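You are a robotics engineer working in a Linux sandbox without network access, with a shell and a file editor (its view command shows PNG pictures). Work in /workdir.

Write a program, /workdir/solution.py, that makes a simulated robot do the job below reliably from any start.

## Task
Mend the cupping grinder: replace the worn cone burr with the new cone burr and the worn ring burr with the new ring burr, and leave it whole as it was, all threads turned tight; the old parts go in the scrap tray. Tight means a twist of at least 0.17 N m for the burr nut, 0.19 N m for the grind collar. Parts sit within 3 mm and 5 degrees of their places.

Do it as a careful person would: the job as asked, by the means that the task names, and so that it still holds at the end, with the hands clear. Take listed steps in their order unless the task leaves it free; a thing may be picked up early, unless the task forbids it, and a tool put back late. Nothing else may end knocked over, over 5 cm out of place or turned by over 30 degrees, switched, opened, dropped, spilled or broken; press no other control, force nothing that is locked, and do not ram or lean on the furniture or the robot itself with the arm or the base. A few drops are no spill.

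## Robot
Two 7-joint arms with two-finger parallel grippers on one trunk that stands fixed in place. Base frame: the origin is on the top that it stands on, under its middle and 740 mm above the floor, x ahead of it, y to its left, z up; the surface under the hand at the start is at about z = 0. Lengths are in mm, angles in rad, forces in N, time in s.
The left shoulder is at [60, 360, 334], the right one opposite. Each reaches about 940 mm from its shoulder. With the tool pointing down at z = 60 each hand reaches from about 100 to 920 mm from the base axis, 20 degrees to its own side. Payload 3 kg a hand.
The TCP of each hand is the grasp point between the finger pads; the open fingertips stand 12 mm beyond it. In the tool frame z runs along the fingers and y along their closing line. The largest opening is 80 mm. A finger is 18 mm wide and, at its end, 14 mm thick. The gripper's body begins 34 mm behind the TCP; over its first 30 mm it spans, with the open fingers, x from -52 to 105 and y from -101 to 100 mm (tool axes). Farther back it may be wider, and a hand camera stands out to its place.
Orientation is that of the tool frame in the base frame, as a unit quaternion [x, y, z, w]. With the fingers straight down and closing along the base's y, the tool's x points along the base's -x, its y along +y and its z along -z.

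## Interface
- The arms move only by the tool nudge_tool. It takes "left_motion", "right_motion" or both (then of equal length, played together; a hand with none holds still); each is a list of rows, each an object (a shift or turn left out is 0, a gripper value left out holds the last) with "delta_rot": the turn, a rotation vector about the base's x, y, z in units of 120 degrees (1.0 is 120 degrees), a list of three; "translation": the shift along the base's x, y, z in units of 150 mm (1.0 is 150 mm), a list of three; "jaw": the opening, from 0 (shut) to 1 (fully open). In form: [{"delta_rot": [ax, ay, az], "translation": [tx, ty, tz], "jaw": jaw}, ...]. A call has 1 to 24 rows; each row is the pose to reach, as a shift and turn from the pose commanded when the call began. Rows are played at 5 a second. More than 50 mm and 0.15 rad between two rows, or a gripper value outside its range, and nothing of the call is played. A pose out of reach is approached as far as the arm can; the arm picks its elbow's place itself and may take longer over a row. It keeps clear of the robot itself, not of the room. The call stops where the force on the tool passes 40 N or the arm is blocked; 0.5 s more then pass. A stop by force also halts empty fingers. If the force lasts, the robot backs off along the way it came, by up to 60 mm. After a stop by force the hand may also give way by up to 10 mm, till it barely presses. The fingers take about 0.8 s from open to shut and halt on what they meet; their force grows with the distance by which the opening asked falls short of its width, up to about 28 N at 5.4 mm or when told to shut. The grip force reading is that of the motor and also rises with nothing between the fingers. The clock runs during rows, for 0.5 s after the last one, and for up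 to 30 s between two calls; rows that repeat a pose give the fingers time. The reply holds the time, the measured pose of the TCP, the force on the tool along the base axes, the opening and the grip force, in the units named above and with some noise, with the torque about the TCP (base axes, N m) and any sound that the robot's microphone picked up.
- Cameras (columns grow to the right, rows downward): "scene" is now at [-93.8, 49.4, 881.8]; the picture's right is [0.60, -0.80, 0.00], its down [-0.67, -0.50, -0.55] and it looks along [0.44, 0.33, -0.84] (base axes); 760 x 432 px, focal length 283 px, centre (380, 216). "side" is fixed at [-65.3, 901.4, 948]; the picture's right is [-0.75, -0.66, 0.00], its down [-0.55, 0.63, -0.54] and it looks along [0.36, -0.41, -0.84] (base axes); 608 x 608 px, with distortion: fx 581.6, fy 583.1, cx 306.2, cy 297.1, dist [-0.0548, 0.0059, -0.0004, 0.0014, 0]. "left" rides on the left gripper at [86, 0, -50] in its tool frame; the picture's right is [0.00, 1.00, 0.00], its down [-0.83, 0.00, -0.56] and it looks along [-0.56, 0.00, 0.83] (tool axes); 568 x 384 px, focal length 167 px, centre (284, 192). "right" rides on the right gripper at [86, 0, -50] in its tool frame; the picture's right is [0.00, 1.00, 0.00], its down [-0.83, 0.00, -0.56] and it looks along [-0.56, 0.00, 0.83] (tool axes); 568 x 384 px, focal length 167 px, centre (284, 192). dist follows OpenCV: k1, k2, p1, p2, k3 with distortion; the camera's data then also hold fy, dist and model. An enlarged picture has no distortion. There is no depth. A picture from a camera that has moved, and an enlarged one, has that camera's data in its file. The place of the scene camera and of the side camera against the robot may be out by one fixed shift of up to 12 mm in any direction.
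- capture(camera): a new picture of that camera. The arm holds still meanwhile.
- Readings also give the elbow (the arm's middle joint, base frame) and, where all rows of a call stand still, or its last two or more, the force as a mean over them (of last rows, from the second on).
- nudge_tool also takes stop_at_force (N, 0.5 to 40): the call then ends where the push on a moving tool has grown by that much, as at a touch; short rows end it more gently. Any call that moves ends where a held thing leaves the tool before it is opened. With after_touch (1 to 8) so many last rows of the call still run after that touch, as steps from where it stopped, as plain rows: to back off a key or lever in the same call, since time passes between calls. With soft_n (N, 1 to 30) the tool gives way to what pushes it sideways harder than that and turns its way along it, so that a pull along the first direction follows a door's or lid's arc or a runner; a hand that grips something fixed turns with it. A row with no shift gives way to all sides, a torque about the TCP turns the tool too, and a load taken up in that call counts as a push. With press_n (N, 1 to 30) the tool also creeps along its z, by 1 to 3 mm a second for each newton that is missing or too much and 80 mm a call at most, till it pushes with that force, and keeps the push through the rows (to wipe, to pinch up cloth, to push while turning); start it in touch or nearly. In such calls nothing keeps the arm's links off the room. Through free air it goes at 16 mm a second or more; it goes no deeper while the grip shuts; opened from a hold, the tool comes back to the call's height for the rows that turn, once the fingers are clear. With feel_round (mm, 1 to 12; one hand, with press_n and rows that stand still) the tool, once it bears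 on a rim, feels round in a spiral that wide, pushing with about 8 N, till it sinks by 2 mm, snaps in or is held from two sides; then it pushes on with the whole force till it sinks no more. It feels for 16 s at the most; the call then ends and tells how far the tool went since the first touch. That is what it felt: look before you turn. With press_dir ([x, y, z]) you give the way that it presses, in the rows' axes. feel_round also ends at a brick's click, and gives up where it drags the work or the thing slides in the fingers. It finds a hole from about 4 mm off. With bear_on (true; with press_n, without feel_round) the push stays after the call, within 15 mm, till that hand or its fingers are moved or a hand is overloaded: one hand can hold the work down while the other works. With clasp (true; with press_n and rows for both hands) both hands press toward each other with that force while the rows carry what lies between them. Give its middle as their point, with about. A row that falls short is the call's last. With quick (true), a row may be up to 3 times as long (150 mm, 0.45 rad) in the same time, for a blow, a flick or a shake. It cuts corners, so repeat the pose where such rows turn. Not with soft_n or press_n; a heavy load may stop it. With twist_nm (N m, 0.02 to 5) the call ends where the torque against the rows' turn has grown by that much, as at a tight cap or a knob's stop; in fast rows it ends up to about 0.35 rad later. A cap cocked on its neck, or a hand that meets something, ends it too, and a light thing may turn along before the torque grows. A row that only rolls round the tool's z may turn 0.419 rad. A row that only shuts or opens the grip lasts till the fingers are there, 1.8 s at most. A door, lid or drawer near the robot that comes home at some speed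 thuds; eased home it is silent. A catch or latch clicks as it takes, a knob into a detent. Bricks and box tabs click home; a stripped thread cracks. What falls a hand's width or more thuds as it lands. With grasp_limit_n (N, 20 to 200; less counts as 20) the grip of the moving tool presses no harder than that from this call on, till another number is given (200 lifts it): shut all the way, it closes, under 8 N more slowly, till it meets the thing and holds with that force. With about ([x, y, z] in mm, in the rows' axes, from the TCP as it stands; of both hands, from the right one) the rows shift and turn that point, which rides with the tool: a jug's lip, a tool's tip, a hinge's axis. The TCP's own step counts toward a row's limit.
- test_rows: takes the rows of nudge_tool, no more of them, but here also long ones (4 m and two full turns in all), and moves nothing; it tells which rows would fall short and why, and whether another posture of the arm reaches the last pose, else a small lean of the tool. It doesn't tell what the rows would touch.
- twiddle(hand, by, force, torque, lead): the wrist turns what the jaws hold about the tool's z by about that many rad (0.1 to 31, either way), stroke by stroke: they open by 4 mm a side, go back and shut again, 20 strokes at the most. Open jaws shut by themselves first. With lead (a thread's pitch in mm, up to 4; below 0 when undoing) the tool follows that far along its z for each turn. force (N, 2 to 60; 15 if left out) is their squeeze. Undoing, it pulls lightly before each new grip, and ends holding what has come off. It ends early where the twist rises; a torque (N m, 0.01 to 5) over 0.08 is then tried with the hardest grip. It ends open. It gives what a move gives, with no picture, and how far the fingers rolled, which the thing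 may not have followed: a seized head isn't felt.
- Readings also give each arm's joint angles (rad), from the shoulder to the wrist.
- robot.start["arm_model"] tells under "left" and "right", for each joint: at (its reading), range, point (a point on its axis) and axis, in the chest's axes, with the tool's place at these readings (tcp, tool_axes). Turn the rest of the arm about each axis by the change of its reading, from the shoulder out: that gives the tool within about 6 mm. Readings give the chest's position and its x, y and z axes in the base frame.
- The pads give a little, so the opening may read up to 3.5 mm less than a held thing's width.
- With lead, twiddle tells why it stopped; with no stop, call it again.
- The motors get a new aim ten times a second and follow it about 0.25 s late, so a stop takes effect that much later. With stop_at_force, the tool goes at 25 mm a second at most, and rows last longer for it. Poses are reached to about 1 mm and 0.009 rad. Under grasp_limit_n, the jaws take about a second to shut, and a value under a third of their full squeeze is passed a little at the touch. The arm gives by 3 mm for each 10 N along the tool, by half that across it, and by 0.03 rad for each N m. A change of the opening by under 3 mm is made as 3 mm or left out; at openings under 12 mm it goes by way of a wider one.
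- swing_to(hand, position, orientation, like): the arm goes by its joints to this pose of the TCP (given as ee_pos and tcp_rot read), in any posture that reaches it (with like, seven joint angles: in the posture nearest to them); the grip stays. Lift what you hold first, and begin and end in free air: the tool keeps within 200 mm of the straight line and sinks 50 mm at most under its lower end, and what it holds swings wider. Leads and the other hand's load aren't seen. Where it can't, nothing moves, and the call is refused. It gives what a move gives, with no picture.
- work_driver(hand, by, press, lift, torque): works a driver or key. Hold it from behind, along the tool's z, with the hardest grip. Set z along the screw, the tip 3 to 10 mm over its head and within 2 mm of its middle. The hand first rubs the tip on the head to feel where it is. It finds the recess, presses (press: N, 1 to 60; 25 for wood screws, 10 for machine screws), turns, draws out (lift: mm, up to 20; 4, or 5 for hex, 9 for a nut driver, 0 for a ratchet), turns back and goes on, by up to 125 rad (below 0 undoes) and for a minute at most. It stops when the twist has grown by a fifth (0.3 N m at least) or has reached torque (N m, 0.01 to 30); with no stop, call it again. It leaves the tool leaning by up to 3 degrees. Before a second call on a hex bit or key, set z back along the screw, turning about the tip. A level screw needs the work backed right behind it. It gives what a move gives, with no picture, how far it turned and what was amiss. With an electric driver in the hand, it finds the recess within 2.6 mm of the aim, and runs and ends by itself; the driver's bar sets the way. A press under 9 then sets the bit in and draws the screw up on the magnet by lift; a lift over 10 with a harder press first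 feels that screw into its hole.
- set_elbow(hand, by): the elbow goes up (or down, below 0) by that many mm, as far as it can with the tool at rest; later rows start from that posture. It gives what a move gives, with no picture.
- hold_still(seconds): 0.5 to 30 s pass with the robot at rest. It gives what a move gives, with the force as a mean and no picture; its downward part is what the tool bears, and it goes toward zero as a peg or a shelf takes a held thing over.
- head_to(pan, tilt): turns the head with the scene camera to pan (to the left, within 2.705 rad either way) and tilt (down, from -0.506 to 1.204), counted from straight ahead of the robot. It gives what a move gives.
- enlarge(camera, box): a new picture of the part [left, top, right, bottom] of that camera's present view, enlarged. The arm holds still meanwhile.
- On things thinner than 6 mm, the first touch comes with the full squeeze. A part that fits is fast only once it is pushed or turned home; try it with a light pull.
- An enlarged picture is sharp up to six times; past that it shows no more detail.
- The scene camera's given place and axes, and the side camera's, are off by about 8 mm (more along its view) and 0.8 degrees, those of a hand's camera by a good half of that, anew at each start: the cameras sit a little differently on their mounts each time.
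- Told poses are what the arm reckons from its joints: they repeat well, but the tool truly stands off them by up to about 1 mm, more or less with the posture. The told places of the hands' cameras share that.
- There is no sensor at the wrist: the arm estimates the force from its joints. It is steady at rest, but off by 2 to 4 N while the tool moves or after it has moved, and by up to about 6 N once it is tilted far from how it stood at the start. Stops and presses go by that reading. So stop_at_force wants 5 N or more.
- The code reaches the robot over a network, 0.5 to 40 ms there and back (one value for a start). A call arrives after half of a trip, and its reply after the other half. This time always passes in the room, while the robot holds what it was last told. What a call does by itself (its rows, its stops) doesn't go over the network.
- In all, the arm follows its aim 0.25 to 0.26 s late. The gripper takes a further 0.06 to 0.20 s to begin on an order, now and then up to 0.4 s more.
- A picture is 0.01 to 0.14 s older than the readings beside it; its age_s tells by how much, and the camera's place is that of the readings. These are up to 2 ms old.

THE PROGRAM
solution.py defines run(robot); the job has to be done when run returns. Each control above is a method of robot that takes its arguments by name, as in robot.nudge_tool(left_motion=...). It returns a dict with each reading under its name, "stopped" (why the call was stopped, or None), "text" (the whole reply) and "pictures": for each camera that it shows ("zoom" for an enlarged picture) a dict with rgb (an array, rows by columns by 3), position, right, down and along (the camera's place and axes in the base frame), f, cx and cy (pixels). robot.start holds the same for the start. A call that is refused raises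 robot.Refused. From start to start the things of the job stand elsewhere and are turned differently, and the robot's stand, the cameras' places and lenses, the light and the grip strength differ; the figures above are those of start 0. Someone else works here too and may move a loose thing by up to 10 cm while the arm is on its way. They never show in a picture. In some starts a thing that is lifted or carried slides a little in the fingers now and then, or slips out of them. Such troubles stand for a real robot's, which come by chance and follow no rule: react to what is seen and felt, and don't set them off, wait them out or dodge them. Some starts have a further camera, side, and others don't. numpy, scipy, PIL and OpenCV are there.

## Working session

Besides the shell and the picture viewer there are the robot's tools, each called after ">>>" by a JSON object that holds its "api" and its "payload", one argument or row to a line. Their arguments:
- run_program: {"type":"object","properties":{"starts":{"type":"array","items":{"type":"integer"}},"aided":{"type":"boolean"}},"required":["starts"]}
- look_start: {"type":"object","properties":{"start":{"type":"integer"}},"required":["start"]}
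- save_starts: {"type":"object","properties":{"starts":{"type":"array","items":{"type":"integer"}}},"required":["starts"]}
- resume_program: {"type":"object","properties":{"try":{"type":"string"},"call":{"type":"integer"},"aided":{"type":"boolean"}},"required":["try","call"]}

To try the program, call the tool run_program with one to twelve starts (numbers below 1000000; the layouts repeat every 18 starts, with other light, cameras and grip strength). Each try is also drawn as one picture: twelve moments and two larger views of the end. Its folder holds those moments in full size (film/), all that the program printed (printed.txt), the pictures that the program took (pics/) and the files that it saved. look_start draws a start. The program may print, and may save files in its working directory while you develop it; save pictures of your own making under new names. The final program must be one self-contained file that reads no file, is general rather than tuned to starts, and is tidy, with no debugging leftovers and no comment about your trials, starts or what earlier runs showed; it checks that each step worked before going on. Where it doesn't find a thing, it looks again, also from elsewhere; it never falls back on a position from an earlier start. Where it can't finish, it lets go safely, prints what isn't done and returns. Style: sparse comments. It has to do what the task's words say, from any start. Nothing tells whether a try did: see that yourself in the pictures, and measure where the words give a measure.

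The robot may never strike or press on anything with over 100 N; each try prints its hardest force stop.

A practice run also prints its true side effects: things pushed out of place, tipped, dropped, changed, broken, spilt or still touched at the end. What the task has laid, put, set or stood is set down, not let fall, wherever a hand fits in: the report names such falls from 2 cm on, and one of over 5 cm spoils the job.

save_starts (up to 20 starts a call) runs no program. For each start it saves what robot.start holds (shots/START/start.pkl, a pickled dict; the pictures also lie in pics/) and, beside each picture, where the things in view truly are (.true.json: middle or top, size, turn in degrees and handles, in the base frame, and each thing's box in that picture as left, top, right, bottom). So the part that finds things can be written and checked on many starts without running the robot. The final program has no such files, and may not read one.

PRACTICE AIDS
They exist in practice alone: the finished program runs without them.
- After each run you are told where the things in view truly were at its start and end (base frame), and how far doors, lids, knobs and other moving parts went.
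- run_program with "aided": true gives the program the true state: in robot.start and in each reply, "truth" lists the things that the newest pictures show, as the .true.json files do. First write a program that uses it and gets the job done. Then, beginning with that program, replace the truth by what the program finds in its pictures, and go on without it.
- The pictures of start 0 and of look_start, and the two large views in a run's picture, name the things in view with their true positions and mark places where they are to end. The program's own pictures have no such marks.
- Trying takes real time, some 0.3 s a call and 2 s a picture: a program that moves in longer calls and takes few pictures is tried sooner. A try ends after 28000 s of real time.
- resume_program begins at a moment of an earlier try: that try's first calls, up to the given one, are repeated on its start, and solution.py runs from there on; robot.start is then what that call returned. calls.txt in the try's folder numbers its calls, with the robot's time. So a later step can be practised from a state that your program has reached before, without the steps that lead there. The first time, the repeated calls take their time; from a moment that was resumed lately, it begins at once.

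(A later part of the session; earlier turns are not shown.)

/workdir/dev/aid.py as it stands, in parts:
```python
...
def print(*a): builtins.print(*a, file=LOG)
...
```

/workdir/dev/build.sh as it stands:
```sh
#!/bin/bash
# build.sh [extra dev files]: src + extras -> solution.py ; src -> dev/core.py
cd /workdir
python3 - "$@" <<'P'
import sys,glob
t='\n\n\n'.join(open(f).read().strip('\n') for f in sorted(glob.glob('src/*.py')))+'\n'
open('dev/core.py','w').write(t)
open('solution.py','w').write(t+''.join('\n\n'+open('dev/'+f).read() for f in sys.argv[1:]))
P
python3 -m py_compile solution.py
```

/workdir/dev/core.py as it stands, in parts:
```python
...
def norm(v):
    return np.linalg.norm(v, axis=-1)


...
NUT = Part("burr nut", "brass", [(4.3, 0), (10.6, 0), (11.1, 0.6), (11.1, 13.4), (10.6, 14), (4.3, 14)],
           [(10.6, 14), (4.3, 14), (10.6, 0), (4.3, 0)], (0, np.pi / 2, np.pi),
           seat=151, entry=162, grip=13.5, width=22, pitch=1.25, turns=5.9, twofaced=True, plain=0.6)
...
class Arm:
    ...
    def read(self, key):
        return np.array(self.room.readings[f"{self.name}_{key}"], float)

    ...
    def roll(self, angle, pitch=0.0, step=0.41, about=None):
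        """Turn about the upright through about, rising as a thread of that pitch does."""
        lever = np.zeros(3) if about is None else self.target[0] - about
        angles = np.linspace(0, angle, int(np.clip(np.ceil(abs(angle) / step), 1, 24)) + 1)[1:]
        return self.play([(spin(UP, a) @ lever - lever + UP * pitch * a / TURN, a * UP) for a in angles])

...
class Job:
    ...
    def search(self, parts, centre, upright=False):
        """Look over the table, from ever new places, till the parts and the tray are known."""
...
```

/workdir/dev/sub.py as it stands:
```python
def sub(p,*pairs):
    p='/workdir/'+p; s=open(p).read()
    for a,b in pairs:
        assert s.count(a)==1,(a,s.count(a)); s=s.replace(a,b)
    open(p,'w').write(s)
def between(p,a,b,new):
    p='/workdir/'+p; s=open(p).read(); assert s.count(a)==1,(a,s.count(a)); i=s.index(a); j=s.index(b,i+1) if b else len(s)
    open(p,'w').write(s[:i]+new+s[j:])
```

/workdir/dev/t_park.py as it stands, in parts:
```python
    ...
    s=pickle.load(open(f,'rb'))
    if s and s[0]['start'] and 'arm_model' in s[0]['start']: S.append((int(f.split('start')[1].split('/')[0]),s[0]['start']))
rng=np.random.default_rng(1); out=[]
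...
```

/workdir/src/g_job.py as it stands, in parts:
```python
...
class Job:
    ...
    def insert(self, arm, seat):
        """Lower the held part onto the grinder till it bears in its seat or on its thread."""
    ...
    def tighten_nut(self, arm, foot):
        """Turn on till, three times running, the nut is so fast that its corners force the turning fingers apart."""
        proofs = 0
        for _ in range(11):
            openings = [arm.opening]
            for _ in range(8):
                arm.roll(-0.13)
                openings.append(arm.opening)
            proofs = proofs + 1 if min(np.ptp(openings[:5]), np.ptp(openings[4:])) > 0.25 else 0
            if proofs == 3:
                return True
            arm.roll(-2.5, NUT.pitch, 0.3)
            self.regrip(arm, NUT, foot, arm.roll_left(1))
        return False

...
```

```bash
cd /workdir/dev; sed -i "s/and 'arm_model' in s\[0\]\['start'\]/and 'arm_model' in s[0]['start'] and 'left' in s[0]['start'].get('pictures',{})/" t_park.py; OMP_NUM_THREADS=1 python3 t_park.py | tail -n +32; python3 - <<'E'
import json
for c in ('left','right'): print(open(f'/workdir/runs/032_start139/pics/000_{c}.json').read())
E
```

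```text
     10 L10  l [635. 224. 482.] gap20 legs=2 wall=51 (start 51) low=513 r [ 482. -180.  442.] gap20 legs=2 wall=202 (start 203) low=431
    100 L10  l [521. 239. 522.] gap20 legs=1 wall=149 (start 165) low=517 r [ 596. -329.  470.] gap20 legs=2 wall=89 (start 89) low=501
     11 L11  l [403. 519. 488.] gap20 legs=1 wall=283 (start 283) low=517 r [406.  56. 470.] gap20 legs=3 wall=280 (start 280) low=431
     29 L11  l [338. 457. 447.] gap20 legs=1 wall=348 (start 348) low=477 r [481.  66. 427.] gap20 legs=2 wall=205 (start 205) low=459
   1001 L11  l [378. 494. 429.] gap20 legs=1 wall=307 (start 307) low=460 r [483.  46. 423.] gap20 legs=2 wall=202 (start 202) low=454
     47 L11  l [383. 445. 475.] gap20 legs=1 wall=302 (start 302) low=506 r [404.  69. 500.] gap20 legs=3 wall=281 (start 281) low=431
    137 L11  l [342. 465. 448.] gap20 legs=1 wall=344 (start 344) low=479 r [479.  81. 470.] gap20 legs=2 wall=208 (start 208) low=500
   1002 L12  l [524. 248. 520.] gap20 legs=2 wall=162 (start 162) low=517 r [ 523. -284.  418.] gap20 legs=1 wall=161 (start 163) low=448
     12 L12  l [538. 169. 497.] gap20 legs=1 wall=117 (start 148) low=517 r [ 583. -315.  504.] gap20 legs=2 wall=103 (start 103) low=503
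 123456 L12  l [524. 210. 523.] gap20 legs=1 wall=140 (start 162) low=517 r [ 660. -228.  478.] gap20 legs=2 wall=26 (start 26) low=503
    102 L12  l [570. 206. 429.] gap20 legs=2 wall=116 (start 116) low=460 r [ 464. -225.  496.] gap20 legs=2 wall=222 (start 222) low=503
     13 L13  l [444. 385. 478.] gap20 legs=1 wall=141 (start 142) low=510 r [545. -27. 503.] gap20 legs=2 wall=41 (start 41) low=503
   1003 L13  l [494. 343. 442.] gap20 legs=1 wall=90 (start 92) low=473 r [592. -36. 415.] gap20 legs=2 wall=-7 (start -5) low=431
     31 L13  l [488. 330. 460.] gap20 legs=1 wall=95 (start 99) low=492 r [553. -97. 504.] gap20 legs=2 wall=33 (start 33) low=431
    121 L13  l [486. 421. 487.] gap20 legs=1 wall=100 (start 100) low=517 r [408. -46. 470.] gap20 legs=3 wall=177 (start 177) low=431
    103 L13  l [578. 381. 469.] gap20 legs=1 wall=8 (start 8) low=501 r [ 528. -105.  495.] gap20 legs=2 wall=56 (start 58) low=431
     14 L14  l [625. 272. 467.] gap20 legs=1 wall=59 (start 61) low=499 r [ 536. -154.  427.] gap20 legs=2 wall=150 (start 150) low=431
    104 L14  l [518. 352. 422.] gap20 legs=1 wall=168 (start 168) low=453 r [ 518. -164.  504.] gap20 legs=2 wall=169 (start 169) low=503
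     15 L15  l [454. 307. 457.] gap20 legs=1 wall=221 (start 231) low=488 r [ 503. -128.  497.] gap20 legs=2 wall=183 (start 183) low=503
    105 L15  l [518. 311. 521.] gap20 legs=2 wall=167 (start 167) low=517 r [407. -54. 496.] gap20 legs=3 wall=279 (start 279) low=431
    141 L15  l [478. 313. 415.] gap20 legs=2 wall=206 (start 208) low=446 r [481. -63. 444.] gap20 legs=2 wall=205 (start 205) low=474
     16 L16  l [348. 519. 462.] gap20 legs=1 wall=288 (start 288) low=492 r [480.  73. 439.] gap20 legs=2 wall=157 (start 157) low=470
     34 L16  l [378. 555. 444.] gap20 legs=1 wall=257 (start 257) low=476 r [405.  66. 491.] gap20 legs=3 wall=231 (start 231) low=431
    160 L16  l [344. 431. 456.] gap20 legs=1 wall=291 (start 292) low=487 r [407.  54. 516.] gap20 legs=3 wall=229 (start 229) low=431
    142 L16  l [329. 453. 467.] gap20 legs=1 wall=307 (start 307) low=499 r [484.  20. 415.] gap20 legs=2 wall=151 (start 151) low=446
    106 L16  l [340. 447. 454.] gap20 legs=1 wall=296 (start 296) low=485 r [407.  56. 453.] gap20 legs=3 wall=229 (start 229) low=431
     17 L17  l [440. 437. 446.] gap20 legs=1 wall=196 (start 196) low=477 r [572. -30. 428.] gap20 legs=2 wall=64 (start 64) low=460
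  77777 L17  l [426. 410. 461.] gap20 legs=1 wall=210 (start 210) low=492 r [485. -13. 510.] gap20 legs=2 wall=151 (start 151) low=503
    107 L17  l [494. 460. 491.] gap20 legs=1 wall=142 (start 142) low=517 r [485.  19. 518.] gap20 legs=2 wall=151 (start 151) low=503
    143 L17  l [417. 363. 509.] gap20 legs=1 wall=214 (start 218) low=517 r [485.  -6. 454.] gap20 legs=2 wall=151 (start 151) low=485
{"position": [381.1, 387.5, 573.9], "right": [-0.001, 1.0, -0.0008], "down": [0.8265, 0.0013, 0.563], "along": [0.563, -0.0001, -0.8265], "f": 167.1, "cx": 284.0, "cy": 192.0, "age_s": 0.028}
{"position": [484.3, -39.0, 519.5], "right": [-0.0018, 1.0, -0.0007], "down": [0.8268, 0.0018, 0.5625], "along": [0.5625, 0.0004, -0.8268], "f": 167.1, "cx": 284.0, "cy": 192.0, "age_s": 0.039}
```

>>> {"api": "run_program", "payload": {
  "starts": [139,157,175,145,146,147,148,150,151,152,154,156],
  "aided": true
}}

```text
start 139: the program ran to its end; ended at 827 s after 529 calls; force stops 0; side effects: none; picture: runs/033_start139/film.png
truly, at the start (base frame, mm): new cone burr middle [304.0, 398.0, 11.0], turned 86.0 degrees; new ring burr middle [72.0, 114.0, 11.0], turned -14.0 degrees; bean hopper middle [256.0, 50.0, 196.0], turned -90.0 degrees; hopper lid middle [256.0, 50.0, 245.0], turned -90.0 degrees; grind collar middle [256.0, 50.0, 144.0], turned -90.0 degrees; scrap tray top [136.0, -220.0, 4.0], turned -63.0 degrees; grinder leaflet middle [444.0, 40.0, 133.0], turned -87.0 degrees
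truly, at the end (base frame, mm): new cone burr middle [256.0, 50.0, 140.0], turned 69.0 degrees; new ring burr middle [257.0, 50.0, 140.0], turned -91.0 degrees; bean hopper middle [256.0, 51.0, 196.0], turned -74.0 degrees; hopper lid middle [256.0, 51.0, 245.0], turned -93.0 degrees; grind collar middle [256.0, 50.0, 144.0], turned 158.0 degrees; worn cone burr middle [148.0, -250.0, 15.0], turned 135.0 degrees; worn ring burr middle [134.0, -201.0, 15.0], turned -97.0 degrees; scrap tray top [136.0, -220.0, 4.0], turned -63.0 degrees
FINISHED 526 calls, real 1339

start 157: the program ran to its end; ended at 834 s after 535 calls; force stops 0; side effects: none; picture: runs/033_start157/film.png
truly, at the start (base frame, mm): new cone burr middle [304.0, 398.0, 11.0], turned 86.0 degrees; new ring burr middle [72.0, 114.0, 11.0], turned -14.0 degrees; bean hopper middle [256.0, 50.0, 196.0], turned -90.0 degrees; hopper lid middle [256.0, 50.0, 245.0], turned -90.0 degrees; grind collar middle [256.0, 50.0, 144.0], turned -90.0 degrees; scrap tray top [137.0, -220.0, 4.0], turned -63.0 degrees; grinder leaflet middle [444.0, 40.0, 133.0], turned -87.0 degrees
truly, at the end (base frame, mm): new cone burr middle [256.0, 50.0, 140.0], turned -94.0 degrees; new ring burr middle [256.0, 50.0, 140.0], turned 90.0 degrees; bean hopper middle [256.0, 51.0, 196.0], turned -73.0 degrees; hopper lid middle [256.0, 51.0, 245.0], turned 139.0 degrees; grind collar middle [256.0, 50.0, 144.0], turned -24.0 degrees; worn cone burr middle [150.0, -249.0, 15.0], turned 30.0 degrees; worn ring burr middle [132.0, -198.0, 15.0], turned -81.0 degrees; scrap tray top [137.0, -220.0, 4.0], turned -63.0 degrees
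FINISHED 522 calls, real 1428

start 175: the program ran to its end; ended at 830 s after 534 calls; force stops 0; side effects: none; picture: runs/033_start175/film.png
truly, at the start (base frame, mm): new cone burr middle [304.0, 398.0, 11.0], turned 86.0 degrees; new ring burr middle [72.0, 114.0, 11.0], turned -14.0 degrees; bean hopper middle [256.0, 50.0, 196.0], turned -90.0 degrees; hopper lid middle [256.0, 50.0, 245.0], turned -90.0 degrees; grind collar middle [256.0, 50.0, 144.0], turned -90.0 degrees; scrap tray top [136.0, -220.0, 4.0], turned -63.0 degrees; grinder leaflet middle [444.0, 40.0, 133.0], turned -87.0 degrees
truly, at the end (base frame, mm): new cone burr middle [256.0, 50.0, 140.0], turned -106.0 degrees; new ring burr middle [257.0, 50.0, 140.0], turned 89.0 degrees; bean hopper middle [256.0, 50.0, 196.0], turned -119.0 degrees; hopper lid middle [257.0, 50.0, 245.0], turned -176.0 degrees; grind collar middle [256.0, 50.0, 144.0], turned 6.0 degrees; worn cone burr middle [150.0, -246.0, 15.0], turned 105.0 degrees; worn ring burr middle [132.0, -202.0, 15.0], turned -76.0 degrees; scrap tray top [136.0, -220.0, 4.0], turned -63.0 degrees
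FINISHED 529 calls, real 1352 #494 something slipped from the right hand; #494 recover hopper lid

start 145: the program ran to its end; ended at 726 s after 480 calls; force stops 0; side effects: none; picture: runs/033_start145/film.png
truly, at the start (base frame, mm): new cone burr middle [297.0, 242.0, 11.0], turned 117.0 degrees; new ring burr middle [221.0, 179.0, 11.0], turned -25.0 degrees; bean hopper middle [306.0, 50.0, 196.0], turned -90.0 degrees; hopper lid middle [306.0, 50.0, 245.0], turned -90.0 degrees; grind collar middle [306.0, 50.0, 144.0], turned -90.0 degrees; scrap tray top [237.0, -217.0, 4.0], turned -59.0 degrees; grinder leaflet middle [522.0, 153.0, 133.0], turned -100.0 degrees
truly, at the end (base frame, mm): new cone burr middle [306.0, 50.0, 140.0], turned -4.0 degrees; new ring burr middle [307.0, 50.0, 140.0], turned -90.0 degrees; bean hopper middle [306.0, 50.0, 196.0], turned -46.0 degrees; hopper lid middle [306.0, 51.0, 245.0], turned -90.0 degrees; grind collar middle [306.0, 50.0, 144.0], turned 160.0 degrees; worn cone burr middle [254.0, -242.0, 15.0], turned 75.0 degrees; worn ring burr middle [230.0, -197.0, 15.0], turned 135.0 degrees; scrap tray top [237.0, -217.0, 4.0], turned -59.0 degrees
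FINISHED 476 calls, real 1214

start 146: the program ran to its end; ended at 809 s after 553 calls; force stops 0; side effects: none; picture: runs/033_start146/film.png
truly, at the start (base frame, mm): new cone burr middle [221.0, 166.0, 11.0], turned 61.0 degrees; new ring burr middle [195.0, 332.0, 11.0], turned 26.0 degrees; bean hopper middle [306.0, 50.0, 196.0], turned -90.0 degrees; hopper lid middle [306.0, 50.0, 245.0], turned -90.0 degrees; grind collar middle [306.0, 50.0, 144.0], turned -90.0 degrees; scrap tray top [295.0, -187.0, 4.0], turned -93.0 degrees; grinder leaflet middle [496.0, -48.0, 133.0], turned -94.0 degrees
truly, at the end (base frame, mm): new cone burr middle [306.0, 50.0, 140.0], turned -90.0 degrees; new ring burr middle [306.0, 50.0, 140.0], turned 90.0 degrees; bean hopper middle [306.0, 49.0, 196.0], turned -90.0 degrees; hopper lid middle [306.0, 50.0, 245.0], turned -90.0 degrees; grind collar middle [306.0, 50.0, 144.0], turned -35.0 degrees; worn cone burr middle [298.0, -158.0, 15.0], turned 30.0 degrees; worn ring burr middle [285.0, -207.0, 15.0], turned 120.0 degrees; scrap tray top [295.0, -187.0, 4.0], turned -93.0 degrees
FINISHED 544 calls, real 1373

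start 147: the program ran to its end; ended at 730 s after 489 calls; force stops 0; side effects: none; picture: runs/033_start147/film.png
truly, at the start (base frame, mm): new cone burr middle [124.0, 158.0, 11.0], turned -179.0 degrees; new ring burr middle [264.0, 195.0, 11.0], turned -73.0 degrees; bean hopper middle [306.0, 50.0, 196.0], turned -90.0 degrees; hopper lid middle [306.0, 50.0, 245.0], turned -90.0 degrees; grind collar middle [306.0, 50.0, 144.0], turned -90.0 degrees; scrap tray top [292.0, -187.0, 4.0], turned -109.0 degrees; grinder leaflet middle [484.0, 136.0, 133.0], turned -85.0 degrees
truly, at the end (base frame, mm): new cone burr middle [306.0, 50.0, 140.0], turned 76.0 degrees; new ring burr middle [307.0, 50.0, 140.0], turned 89.0 degrees; bean hopper middle [306.0, 50.0, 196.0], turned -165.0 degrees; hopper lid middle [306.0, 50.0, 245.0], turned 90.0 degrees; grind collar middle [306.0, 50.0, 144.0], turned -92.0 degrees; worn cone burr middle [282.0, -213.0, 15.0], turned -134.0 degrees; worn ring burr middle [306.0, -173.0, 15.0], turned -90.0 degrees; scrap tray top [292.0, -187.0, 4.0], turned -109.0 degrees
FINISHED 486 calls, real 1201

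start 148: the program ran to its end; ended at 719 s after 482 calls; force stops 0; side effects: none; picture: runs/033_start148/film.png
truly, at the start (base frame, mm): new cone burr middle [454.0, 126.0, 11.0], turned -130.0 degrees; new ring burr middle [311.0, 246.0, 11.0], turned 123.0 degrees; bean hopper middle [356.0, 100.0, 196.0], turned -90.0 degrees; hopper lid middle [356.0, 100.0, 245.0], turned -90.0 degrees; grind collar middle [356.0, 100.0, 144.0], turned -90.0 degrees; scrap tray top [342.0, -199.0, 4.0], turned -114.0 degrees; grinder leaflet middle [622.0, 138.0, 133.0], turned -97.0 degrees
truly, at the end (base frame, mm): new cone burr middle [356.0, 100.0, 140.0], turned -132.0 degrees; new ring burr middle [357.0, 100.0, 140.0], turned 90.0 degrees; bean hopper middle [356.0, 100.0, 196.0], turned -49.0 degrees; hopper lid middle [356.0, 101.0, 245.0], turned -123.0 degrees; grind collar middle [356.0, 100.0, 144.0], turned 16.0 degrees; worn cone burr middle [329.0, -225.0, 15.0], turned 150.0 degrees; worn ring burr middle [353.0, -178.0, 15.0], turned 132.0 degrees; scrap tray top [342.0, -199.0, 4.0], turned -114.0 degrees
FINISHED 482 calls, real 1225

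start 150: the program ran to its end; ended at 749 s after 493 calls; force stops 0; side effects: none; picture: runs/033_start150/film.png
truly, at the start (base frame, mm): new cone burr middle [250.0, 151.0, 11.0], turned -173.0 degrees; new ring burr middle [405.0, 106.0, 11.0], turned -103.0 degrees; bean hopper middle [356.0, 0.0, 196.0], turned -90.0 degrees; hopper lid middle [356.0, 0.0, 245.0], turned -90.0 degrees; grind collar middle [356.0, 0.0, 144.0], turned -90.0 degrees; scrap tray top [219.0, -202.0, 4.0], turned -69.0 degrees
truly, at the end (base frame, mm): new cone burr middle [356.0, 0.0, 140.0], turned 12.0 degrees; new ring burr middle [357.0, 0.0, 140.0], turned -90.0 degrees; bean hopper middle [357.0, 0.0, 196.0], turned -89.0 degrees; hopper lid middle [357.0, 0.0, 245.0], turned -105.0 degrees; grind collar middle [356.0, 0.0, 144.0], turned 31.0 degrees; worn cone burr middle [229.0, -230.0, 15.0], turned 30.0 degrees; worn ring burr middle [210.0, -183.0, 15.0], turned 135.0 degrees; scrap tray top [219.0, -202.0, 4.0], turned -69.0 degrees
FINISHED 490 calls, real 1270

start 151: the program ran to its end; ended at 730 s after 495 calls; force stops 0; side effects: none; picture: runs/033_start151/film.png
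truly, at the start (base frame, mm): new cone burr middle [353.0, 357.0, 11.0], turned -109.0 degrees; new ring burr middle [371.0, 287.0, 11.0], turned 148.0 degrees; bean hopper middle [356.0, 100.0, 196.0], turned -90.0 degrees; hopper lid middle [356.0, 100.0, 245.0], turned -90.0 degrees; grind collar middle [356.0, 100.0, 144.0], turned -90.0 degrees; scrap tray top [219.0, -216.0, 4.0], turned -93.0 degrees
truly, at the end (base frame, mm): new cone burr middle [356.0, 100.0, 140.0], turned -5.0 degrees; new ring burr middle [356.0, 100.0, 140.0], turned 90.0 degrees; bean hopper middle [356.0, 100.0, 196.0], turned -109.0 degrees; hopper lid middle [356.0, 100.0, 245.0], turned 165.0 degrees; grind collar middle [356.0, 100.0, 144.0], turned 54.0 degrees; worn cone burr middle [217.0, -247.0, 15.0], turned -105.0 degrees; worn ring burr middle [225.0, -194.0, 15.0], turned -60.0 degrees; scrap tray top [219.0, -216.0, 4.0], turned -93.0 degrees
FINISHED 492 calls, real 1234 #409 stopped in row 2 (right hand): it sank and bears again, or is held from two sides; the com

start 152: the program ran to its end; ended at 709 s after 482 calls; force stops 1, the hardest at 40 N; side effects: none; picture: runs/033_start152/film.png
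truly, at the start (base frame, mm): new cone burr middle [303.0, 245.0, 11.0], turned 163.0 degrees; new ring burr middle [204.0, 256.0, 11.0], turned 71.0 degrees; bean hopper middle [306.0, 50.0, 196.0], turned -90.0 degrees; hopper lid middle [306.0, 50.0, 245.0], turned -90.0 degrees; grind collar middle [306.0, 50.0, 144.0], turned -90.0 degrees; scrap tray top [191.0, -250.0, 4.0], turned -124.0 degrees; grinder leaflet middle [508.0, -74.0, 133.0], turned -81.0 degrees
truly, at the end (base frame, mm): new cone burr middle [306.0, 50.0, 140.0], turned 103.0 degrees; new ring burr middle [306.0, 50.0, 140.0], turned 89.0 degrees; bean hopper middle [307.0, 50.0, 196.0], turned -180.0 degrees; hopper lid middle [306.0, 50.0, 245.0], turned -31.0 degrees; grind collar middle [306.0, 50.0, 144.0], turned -101.0 degrees; worn cone burr middle [174.0, -277.0, 15.0], turned 120.0 degrees; worn ring burr middle [197.0, -231.0, 15.0], turned 165.0 degrees; scrap tray top [191.0, -250.0, 4.0], turned -124.0 degrees
FINISHED 480 calls, real 1171 #348 stopped in row 6 (right hand): the force on the tool passed its limit at 40 N (the reading

start 154: the program ran to its end; ended at 768 s after 532 calls; force stops 0; side effects: none; picture: runs/033_start154/film.png
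truly, at the start (base frame, mm): new cone burr middle [365.0, 124.0, 11.0], turned -67.0 degrees; new ring burr middle [230.0, 135.0, 11.0], turned -27.0 degrees; bean hopper middle [356.0, 0.0, 196.0], turned -90.0 degrees; hopper lid middle [356.0, 0.0, 245.0], turned -90.0 degrees; grind collar middle [356.0, 0.0, 144.0], turned -90.0 degrees; scrap tray top [330.0, -184.0, 4.0], turned -67.0 degrees; grinder leaflet middle [579.0, 53.0, 133.0], turned -79.0 degrees
truly, at the end (base frame, mm): new cone burr middle [356.0, 0.0, 140.0], turned -8.0 degrees; new ring burr middle [357.0, 0.0, 140.0], turned 90.0 degrees; bean hopper middle [356.0, 1.0, 196.0], turned -163.0 degrees; hopper lid middle [356.0, 1.0, 245.0], turned 0.0 degrees; grind collar middle [356.0, 0.0, 144.0], turned 172.0 degrees; worn cone burr middle [319.0, -157.0, 15.0], turned -180.0 degrees; worn ring burr middle [342.0, -205.0, 15.0], turned -90.0 degrees; scrap tray top [330.0, -184.0, 4.0], turned -67.0 degrees
FINISHED 528 calls, real 1240

start 156: the program ran to its end; ended at 718 s after 483 calls; force stops 0; side effects: none; picture: runs/033_start156/film.png
truly, at the start (base frame, mm): new cone burr middle [414.0, 215.0, 11.0], turned -90.0 degrees; new ring burr middle [186.0, 196.0, 11.0], turned -91.0 degrees; bean hopper middle [356.0, 0.0, 196.0], turned -90.0 degrees; hopper lid middle [356.0, 0.0, 245.0], turned -90.0 degrees; grind collar middle [356.0, 0.0, 144.0], turned -90.0 degrees; scrap tray top [284.0, -248.0, 4.0], turned -128.0 degrees; grinder leaflet middle [567.0, -87.0, 133.0], turned -97.0 degrees
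truly, at the end (base frame, mm): new cone burr middle [356.0, 0.0, 140.0], turned -76.0 degrees; new ring burr middle [356.0, 0.0, 140.0], turned -90.0 degrees; bean hopper middle [356.0, 1.0, 196.0], turned 45.0 degrees; hopper lid middle [355.0, 1.0, 245.0], turned 135.0 degrees; grind collar middle [356.0, 0.0, 144.0], turned -90.0 degrees; worn cone burr middle [266.0, -271.0, 15.0], turned 135.0 degrees; worn ring burr middle [298.0, -232.0, 15.0], turned -105.0 degrees; scrap tray top [284.0, -248.0, 4.0], turned -128.0 degrees
FINISHED 481 calls, real 1187 #382 stopped in row 2 (right hand): it sank and bears again, or is held from two sides; the com
```

```bash
cd /workdir; grep -n -B13 -A3 "#348 " runs/033_start152/log.txt | cut -c1-200; for x in 151:409 156:382; do echo; grep -B7 -A4 "#${x#*:} " runs/033_start${x%:*}/log.txt | cut -c1-420; done; echo; grep -B7 -A4 "#454 " runs/032_start141/log.txt | cut -c1-420
```

```text
384-  #335 t=511 r n9 d=[0.0 0.0 -0.5] rz=-2.50 p=[305.5 49.4 165.5] yaw=0.90 tilt=0.00 F=[2.0 0.6 2.1] Tz=0.15 o=22.1 g=28 m=0.57  
385-  #336 t=512 r n2 d=[0.0 0.0 0.0] rz=0.00 jaw=36 p=[304.5 49.3 164.3] yaw=0.90 tilt=0.00 F=[-1.3 1.4 0.1] Tz=-0.06 o=36.1 g=0 m=0.56  
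386-  #337 t=515 r n9 d=[0.0 0.0 0.0] rz=3.53 p=[304.9 49.7 163.9] yaw=-1.85 tilt=0.01 F=[-0.6 -1.4 -0.7] Tz=0.16 o=36.1 g=0 m=0.33  
387-  #338 t=515 r n1 d=[0.0 0.0 0.5] rz=0.00 p=[304.8 49.9 164.9] yaw=-1.85 tilt=0.00 F=[-0.7 -1.1 -1.0] Tz=0.09 o=36.1 g=0 m=0.33  
388-  #339 t=517 r n2 d=[0.0 0.0 0.0] rz=0.00 jaw=0 p=[305.8 49.5 165.0] yaw=-1.85 tilt=0.01 F=[1.8 -0.7 -1.1] Tz=0.19 o=22.4 g=28 m=0.33  
389-  #340 t=517 r n1 d=[0.0 0.0 0.0] rz=-0.13 p=[305.6 49.3 165.0] yaw=-1.98 tilt=0.00 F=[1.1 1.4 0.0] Tz=-0.01 o=22.1 g=28 m=0.46  
390-  #341 t=518 r n1 d=[0.0 0.0 0.0] rz=-0.13 p=[305.8 49.8 165.0] yaw=-2.10 tilt=0.00 F=[2.4 3.1 -0.9] Tz=0.28 o=21.8 g=28 m=0.57  
391-  #342 t=519 r n1 d=[0.0 0.0 0.0] rz=-0.13 p=[305.4 49.3 165.0] yaw=-2.23 tilt=0.00 F=[-1.6 -3.3 0.2] Tz=0.18 o=22.4 g=28 m=0.56  
392-  #343 t=520 r n1 d=[0.0 0.0 0.0] rz=-0.13 p=[305.5 49.7 165.0] yaw=-2.37 tilt=0.00 F=[1.8 2.1 -0.2] Tz=0.12 o=22.4 g=28 m=0.57  
393-  #344 t=520 r n1 d=[0.0 0.0 0.0] rz=-0.13 p=[305.3 49.6 164.9] yaw=-2.51 tilt=0.00 F=[0.2 -0.4 -0.2] Tz=0.05 o=22.1 g=29 m=0.57  
394-  #345 t=521 r n1 d=[0.0 0.0 0.0] rz=-0.13 p=[305.2 49.4 164.6] yaw=-2.62 tilt=0.00 F=[1.8 1.0 -0.9] Tz=0.39 o=21.8 g=28 m=0.57  
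395-  #346 t=522 r n1 d=[0.0 0.0 0.0] rz=-0.13 p=[305.1 49.5 164.6] yaw=-2.76 tilt=0.00 F=[-1.5 1.5 0.3] Tz=0.27 o=22.4 g=28 m=0.57  
396-  #347 t=522 r n1 d=[0.0 0.0 0.0] rz=-0.13 p=[305.0 49.6 164.6] yaw=-2.89 tilt=0.00 F=[-0.7 -0.4 0.7] Tz=0.19 o=22.4 g=28 m=0.57  
397:  #348 t=524 r n9 d=[0.0 0.0 -0.5] rz=-2.50 p=[305.6 50.6 165.3] yaw=2.38 tilt=0.00 F=[-1.0 -1.3 3.3] Tz=0.03 o=22.1 g=28 m=0.57 STOP stopped in row 6 (right hand): the force on the tool passed it
398-  #349 t=525 r n2 d=[0.0 0.0 0.0] rz=0.00 jaw=36 p=[305.6 50.5 165.2] yaw=2.38 tilt=0.00 F=[-0.7 0.5 0.1] Tz=-0.10 o=36.1 g=0 m=0.57  
399-  #350 t=527 r n6 d=[0.0 0.0 0.0] rz=2.06 p=[305.7 51.0 165.0] yaw=-1.83 tilt=0.00 F=[-3.0 2.6 -0.3] Tz=-0.17 o=36.1 g=0 m=0.32  
400-  #351 t=528 r n1 d=[-0.1 -0.5 -0.8] rz=0.01 p=[305.7 49.8 163.9] yaw=-1.83 tilt=0.00 F=[-2.0 0.1 -0.7] Tz=-0.06 o=36.1 g=0 m=0.32  

insert ['right', ''] #402 real=1025 cpu=64
  #403 t=596 r swing e=[-0.2 -0.0 0.1] dq=0.20 q=[0.81 -0.07 0.29 2.30 -0.06 0.66 -0.24] p=[311.6 130.4 303.1] yaw=1.37 tilt=0.25 F=[-0.3 -0.7 -0.1] Tz=-0.26 o=58.8 g=34 m=0.74  
  #404 t=598 r swing e=[0.1 0.1 0.1] dq=0.04 q=[0.99 0.14 0.00 2.20 -0.00 0.80 0.21] p=[356.2 100.0 222.5] yaw=0.79 tilt=0.00 F=[-0.4 -0.1 -0.5] Tz=0.14 o=58.8 g=34 m=0.84  
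  V405 held grind collar s=0.66 moved=[-0.6 -0.1 0.0] tilt=0.1 (was 0.2) err=[-0.4 0.4 -0.6] [357.0 100.0 210.0] yaw=-148 tilt=0 lug=-15
  #406 t=601 r n9 d=[0.0 0.0 0.0] rz=3.56 p=[356.5 100.0 222.7] yaw=-1.95 tilt=0.01 F=[0.0 -0.9 0.0] Tz=-0.13 o=58.8 g=34 m=0.34  
  #407 t=602 r n1 d=[0.8 1.4 -20.0] rz=-0.00 p=[356.9 101.6 202.0] yaw=-1.94 tilt=0.01 F=[0.1 0.0 1.1] Tz=-0.05 o=58.8 g=34 m=0.35  
  #408 t=606 r n24 d=[0.0 0.0 -50.0] rz=0.00 stop_=7 p=[356.9 101.8 169.7] yaw=-1.94 tilt=0.01 F=[0.2 1.7 -1.1] Tz=-0.07 o=58.8 g=34 m=0.36 TOUCH 
  #409 t=613 r n2 d=[0.0 0.0 0.0] rz=0.00 press=8 feel_=3 p=[355.7 100.4 161.8] yaw=-1.94 tilt=0.00 F=[0.8 1.3 1.5] Tz=0.14 o=58.8 g=34 m=0.37 STOP stopped in row 2 (right hand): it sank and bears again, or is held from two sides; the commanded pose is now the measure the right tool went since the first touch: [-1.0, -1.5, -1.2]
screw_on ['right', 'grind collar', '[356.5 100.5 123.0]'] #409 real=1061 cpu=65
  #410 t=616 r n13 d=[0.6 -0.7 -1.6] rz=-5.06 p=[355.5 100.4 160.4] yaw=-0.71 tilt=0.00 F=[-2.2 0.6 1.7] Tz=-0.12 o=58.8 g=34 m=0.48  
  #411 t=617 r n2 d=[0.0 0.0 0.0] rz=0.00 jaw=72 p=[356.4 99.2 160.1] yaw=-0.71 tilt=0.00 F=[1.3 0.2 1.4] Tz=-0.09 o=71.8 g=0 m=0.48  
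  #412 t=620 r n13 d=[0.0 0.0 0.0] rz=4.94 p=[356.0 99.5 160.2] yaw=-2.04 tilt=0.00 F=[-0.6 0.3 -0.7] Tz=-0.27 o=71.8 g=0 m=0.47  
  #413 t=621 r n1 d=[0.2 0.8 0.4] rz=0.01 p=[356.2 100.8 160.3] yaw=-2.04 tilt=0.00 F=[-0.4 -0.1 0.0] Tz=-0.21 o=71.8 g=0 m=0.47  

  V376 held new ring burr s=0.80 moved=[0.3 -0.0 -0.6] tilt=0.4 (was 0.1) err=[0.4 0.6 -0.1] [186.0 196.0 62.0] yaw=-91 tilt=0 lug=88
insert ['right', ''] #376 real=941 cpu=55
  #377 t=554 r swing e=[0.1 0.2 0.2] dq=0.02 q=[1.28 0.24 0.07 2.13 -0.02 0.77 -0.73] p=[185.5 196.2 195.1] yaw=2.10 tilt=0.00 F=[0.4 -0.3 -3.3] Tz=-0.13 o=43.5 g=41 m=0.91  
  #378 t=556 r swing e=[0.4 0.7 0.1] dq=0.00 q=[0.98 -0.06 -0.09 2.48 -0.02 0.72 -1.23] p=[355.0 1.9 214.1] yaw=2.13 tilt=0.01 F=[2.1 -1.3 -0.9] Tz=-0.10 o=43.5 g=41 m=0.56  
  V379 held new ring burr s=0.79 moved=[0.1 0.2 -0.1] tilt=0.1 (was 0.2) err=[0.5 1.0 -0.1] [356.0 2.0 201.0] yaw=-89 tilt=1 lug=90
  #380 t=558 r n1 d=[0.1 -0.1 -20.1] rz=-0.00 p=[354.8 1.7 193.9] yaw=2.13 tilt=0.01 F=[-0.1 -0.9 -1.0] Tz=-0.05 o=43.5 g=41 m=0.54  
  #381 t=562 r n22 d=[0.0 0.0 -44.0] rz=0.00 stop_=7 p=[355.0 1.3 161.5] yaw=2.13 tilt=0.01 F=[1.9 -2.4 -0.7] Tz=-0.22 o=43.5 g=41 m=0.53 TOUCH 
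  #382 t=565 r n2 d=[0.0 0.0 0.0] rz=0.00 press=8 feel_=3 p=[355.0 0.9 153.3] yaw=2.13 tilt=0.00 F=[0.8 -0.8 3.2] Tz=-0.10 o=43.5 g=41 m=0.52 STOP stopped in row 2 (right hand): it sank and bears again, or is held from two sides; the commanded pose is now the measure the right tool went since the first touch: [0.1, -0.4, -7.9]
  #383 t=567 r n2 d=[0.0 0.0 0.0] rz=0.00 jaw=52 p=[355.0 -0.1 153.4] yaw=2.13 tilt=0.00 F=[1.2 0.0 2.4] Tz=-0.13 o=52.5 g=0 m=0.52  
  #384 t=568 r n4 d=[-0.1 0.2 50.0] rz=0.00 p=[354.9 -0.0 203.5] yaw=2.13 tilt=0.00 F=[0.6 -1.2 -1.0] Tz=-0.19 o=52.5 g=0 m=0.55  
  V385 new ring burr n=1 half=18 s=0.60/0.4 got=[355.2 0.5 140.3] tilt=1 truth=[356.0 1.0 140.0] yaw=-89 tilt=0 err=[-0.8 -0.5 0.3]
  V385 lugs 90 truth=91.0

insert ['right', ''] #447 real=1072 cpu=66
  #448 t=676 r swing e=[0.2 0.0 -0.0] dq=0.06 q=[1.08 0.06 -0.09 2.16 0.01 0.92 0.20] p=[355.7 99.9 273.0] yaw=0.79 tilt=0.01 F=[2.7 0.5 -3.0] Tz=-0.22 o=57.7 g=39 m=0.88  
  #449 t=677 r swing e=[-0.2 0.5 -0.0] dq=0.07 q=[1.07 0.13 -0.08 2.20 0.02 0.80 0.20] p=[355.4 100.4 223.0] yaw=0.79 tilt=0.01 F=[0.7 -0.2 -0.3] Tz=0.12 o=57.7 g=40 m=0.83  
  V450 held grind collar s=0.68 moved=[-0.6 0.1 -0.1] tilt=0.2 (was 0.0) err=[-1.2 0.9 0.5] [356.0 100.0 211.0] yaw=-158 tilt=0 lug=-0
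  #451 t=681 r n9 d=[0.0 0.0 0.0] rz=3.55 p=[355.1 100.9 223.0] yaw=-1.96 tilt=0.01 F=[-0.3 -0.1 -1.6] Tz=-0.03 o=57.7 g=39 m=0.37  
  #452 t=681 r n1 d=[0.9 2.3 -20.1] rz=0.00 p=[356.7 102.4 202.8] yaw=-1.96 tilt=0.01 F=[-0.4 -1.0 0.2] Tz=0.12 o=57.7 g=39 m=0.37  
  #453 t=686 r n24 d=[0.0 0.0 -50.0] rz=0.00 stop_=7 p=[356.9 102.7 170.5] yaw=-1.96 tilt=0.01 F=[-0.1 -0.4 -1.4] Tz=0.08 o=57.7 g=40 m=0.39 TOUCH 
  #454 t=692 r n2 d=[0.0 0.0 0.0] rz=0.00 press=8 feel_=3 p=[356.2 101.0 162.1] yaw=-1.95 tilt=0.01 F=[-0.7 -0.9 0.1] Tz=0.08 o=57.7 g=39 m=0.39 STOP stopped in row 2 (right hand): it sank and bears again, or is held from two sides; the commanded pose is now the measure the right tool went since the first touch: [-0.3, -1.3, -0.9]
screw_on ['right', 'grind collar', '[356.1 100.9 123.0]'] #454 real=1126 cpu=67
  #455 t=695 r n13 d=[-0.2 0.1 -1.6] rz=-5.04 p=[355.1 100.8 160.4] yaw=-0.70 tilt=0.00 F=[-1.8 -3.1 -0.4] Tz=0.14 o=57.7 g=39 m=0.49  
  #456 t=696 r n2 d=[0.0 0.0 0.0] rz=0.00 jaw=72 p=[356.2 100.8 160.5] yaw=-0.70 tilt=0.00 F=[0.6 -0.4 0.0] Tz=0.02 o=71.7 g=0 m=0.49  
  #457 t=699 r n13 d=[0.0 0.0 0.0] rz=4.94 p=[356.0 101.1 160.2] yaw=-2.04 tilt=0.01 F=[1.6 0.3 1.1] Tz=0.03 o=71.7 g=0 m=0.49  
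  #458 t=700 r n1 d=[0.1 -0.2 0.1] rz=0.01 p=[356.2 101.1 160.2] yaw=-2.05 tilt=0.00 F=[1.2 0.0 0.2] Tz=-0.01 o=71.7 g=0 m=0.48  
```

```bash
cd /workdir; python3 - <<'E'
import re,glob,numpy as np
for f in sorted(glob.glob('runs/03[123]_*/log.txt')):
    t=open(f).read()
    if 'tighten_nut' not in t: continue
    s=t[t.index('tighten_nut'):]; s=s[:s.index('install')]
    rounds=[];cur=[]
    for l in s.split('\n'):
        m=re.search(r'rz=(\S+).* F=\[(.*?)\] Tz=(\S+) o=(\S+)',l)
        if not m: continue
        if m[1]=='-0.13': cur.append((float(m[3]),float(m[4]),np.linalg.norm(np.array(m[2].split(),float))))
        elif cur:
            a=np.array(cur); rounds.append(f"[do={np.ptp(a[:,1]):.1f} T={a[:,0].max():.2f} F={a[:,2].max():.0f}{'*' if 'STOP' in l else ''}]"); cur=[]
    print(f[5:17],' '.join(rounds))
E
```

```text
031_start100 [do=0.0 T=0.32 F=5] [do=0.6 T=0.35 F=5] [do=0.6 T=0.39 F=4] [do=0.6 T=0.39 F=7]
031_start102 [do=0.0 T=0.01 F=6] [do=0.5 T=0.20 F=8] [do=0.5 T=0.30 F=9] [do=0.5 T=0.24 F=8]
031_start103 [do=0.0 T=0.09 F=5] [do=0.5 T=0.26 F=5] [do=0.4 T=0.36 F=4] [do=0.6 T=0.35 F=5]
031_start104 [do=0.0 T=0.01 F=5] [do=0.8 T=0.18 F=6] [do=0.8 T=0.19 F=6] [do=0.8 T=0.33 F=6]
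031_start105 [do=0.0 T=-0.04 F=7] [do=0.4 T=0.17 F=6] [do=0.4 T=0.09 F=6] [do=0.4 T=0.11 F=6]
031_start106 [do=0.0 T=0.10 F=6] [do=0.6 T=0.33 F=4] [do=0.6 T=0.36 F=4] [do=0.6 T=0.34 F=4]
031_start107 [do=0.0 T=0.08 F=7] [do=0.4 T=0.38 F=8] [do=0.4 T=0.31 F=6] [do=0.4 T=0.20 F=5]
031_start121 [do=0.0 T=0.17 F=10] [do=0.3 T=0.39 F=7] [do=0.3 T=0.42 F=8] [do=0.3 T=0.44 F=10]
031_start94/ [do=0.0 T=0.10 F=6] [do=0.3 T=0.48 F=6] [do=0.3 T=0.34 F=6] [do=0.3 T=0.43 F=5]
031_start96/ [do=0.0 T=0.13 F=5] [do=0.6 T=0.41 F=5] [do=0.3 T=0.38 F=6] [do=0.6 T=0.30 F=6]
031_start98/ [do=0.0 T=0.12 F=5] [do=0.7 T=0.25 F=6] [do=0.4 T=0.30 F=6] [do=0.4 T=0.26 F=6]
031_start99/ [do=0.0 T=-0.11 F=3] [do=0.4 T=0.16 F=7] [do=0.3 T=0.16 F=4] [do=0.3 T=0.15 F=5] [do=0.5 T=0.25 F=6]
032_start126 [do=0.0 T=0.03 F=2] [do=0.6 T=0.21 F=3] [do=0.3 T=0.14 F=3] [do=0.3 T=0.04 F=2]
032_start128 [do=0.1 T=0.06 F=6] [do=0.4 T=0.25 F=5] [do=0.4 T=0.23 F=6] [do=0.4 T=0.23 F=5]
032_start131 [do=0.0 T=-0.02 F=7] [do=0.6 T=0.18 F=7] [do=0.6 T=0.15 F=7] [do=0.3 T=0.28 F=6]
032_start135 [do=0.3 T=0.11 F=8] [do=0.3 T=0.49 F=9*] [do=0.8 T=0.34 F=5] [do=0.8 T=0.22 F=7]
032_start137 [do=0.0 T=0.25 F=6] [do=0.4 T=0.39 F=4] [do=0.4 T=0.41 F=4] [do=0.4 T=0.45 F=5]
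032_start141 [do=0.0 T=0.13 F=7] [do=0.4 T=0.35 F=8] [do=0.5 T=0.36 F=7] [do=0.3 T=0.36 F=6]
032_start142 [do=0.0 T=-0.03 F=5] [do=0.3 T=0.24 F=4] [do=0.3 T=0.35 F=5] [do=0.4 T=0.13 F=5]
032_start143 [do=0.0 T=0.15 F=5] [do=0.3 T=0.49 F=4] [do=0.3 T=0.53 F=6] [do=0.3 T=0.35 F=4]
032_start144 [do=0.0 T=0.29 F=11] [do=0.0 T=0.21 F=10] [do=0.6 T=0.34 F=9] [do=0.5 T=0.31 F=11] [do=0.5 T=0.34 F=10]
032_start149 [do=0.0 T=0.01 F=5] [do=0.4 T=0.23 F=5] [do=0.4 T=0.19 F=6] [do=0.4 T=0.12 F=5]
032_start160 [do=0.0 T=0.02 F=5] [do=0.7 T=0.13 F=3] [do=0.5 T=0.12 F=4] [do=0.7 T=0.26 F=4]
033_start139 [do=0.0 T=0.06 F=6] [do=0.5 T=0.29 F=8] [do=0.5 T=0.26 F=7] [do=0.5 T=0.29 F=7]
033_start145 [do=0.3 T=0.05 F=4] [do=0.8 T=0.32 F=5] [do=0.3 T=0.20 F=5] [do=0.6 T=0.30 F=5]
033_start146 [do=0.0 T=0.12 F=2] [do=0.4 T=0.40 F=6] [do=0.4 T=0.36 F=3] [do=0.4 T=0.33 F=3]
033_start147 [do=0.2 T=0.13 F=5] [do=0.5 T=0.38 F=5] [do=0.5 T=0.44 F=5] [do=0.5 T=0.32 F=5]
033_start148 [do=0.0 T=0.09 F=5] [do=0.3 T=0.35 F=6] [do=0.3 T=0.25 F=4] [do=0.6 T=0.25 F=6]
033_start150 [do=0.0 T=0.12 F=6] [do=0.3 T=0.39 F=7] [do=0.3 T=0.41 F=7] [do=0.3 T=0.43 F=7]
033_start151 [do=0.0 T=0.24 F=6] [do=0.5 T=0.40 F=5] [do=0.5 T=0.55 F=5] [do=0.7 T=0.49 F=7]
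033_start152 [do=0.0 T=-0.07 F=5] [do=0.6 T=0.23 F=4] [do=0.6 T=0.39 F=4*] [do=0.6 T=0.20 F=3]
033_start154 [do=0.0 T=0.04 F=11] [do=0.4 T=0.28 F=8] [do=0.4 T=0.24 F=10] [do=0.4 T=0.32 F=9]
033_start156 [do=0.0 T=0.12 F=6] [do=0.5 T=0.37 F=6] [do=0.8 T=0.39 F=5] [do=0.5 T=0.40 F=6]
033_start157 [do=0.0 T=0.20 F=5] [do=0.5 T=0.61 F=6] [do=0.5 T=0.38 F=5] [do=0.5 T=0.40 F=7]
033_start175 [do=0.0 T=0.10 F=5] [do=0.3 T=0.26 F=3] [do=0.3 T=0.24 F=3] [do=0.3 T=0.26 F=5]
```

```bash
cd /workdir; python3 - <<'E'
import sys; sys.path.insert(0,'dev')
from sub import sub
sub('src/g_job.py',
("""            arm.roll(-2.5, NUT.pitch, 0.3)
""","""            if not proofs:
                arm.roll(-2.5, NUT.pitch, 0.13)
"""))
E
dev/build.sh aid.py; cat > dev/nut.py <<'E'
import re,glob,sys,numpy as np
for f in sorted(glob.glob(f'/workdir/runs/{sys.argv[1]}_*/log.txt')):
    t=open(f).read()
    if 'tighten_nut' not in t: continue
    s=t[t.index('tighten_nut'):]; s=s[:s.index('install')] if 'install' in s else s
    rounds=[];cur=[];g=0
    for l in s.split('\n'):
        m=re.search(r'rz=(\S+).* F=\[(.*?)\] Tz=(\S+) o=(\S+) g=(\S+)',l)
        if not m: continue
        if m[1]=='-0.13': cur.append((float(m[3]),float(m[4]))); g=m[5]
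        elif cur:
            a=np.array(cur); rounds.append(f"[{np.ptp(a[:,1]):.1f} {a[:,0].max():.2f}{'*' if 'STOP' in l else ''}]"); cur=[]
        if 'jaw=36' in l: rounds.append('free %s'%m[3])
    print(f.split('/')[3],'g',g,' '.join(rounds))
E
```

```text
(no output)
```

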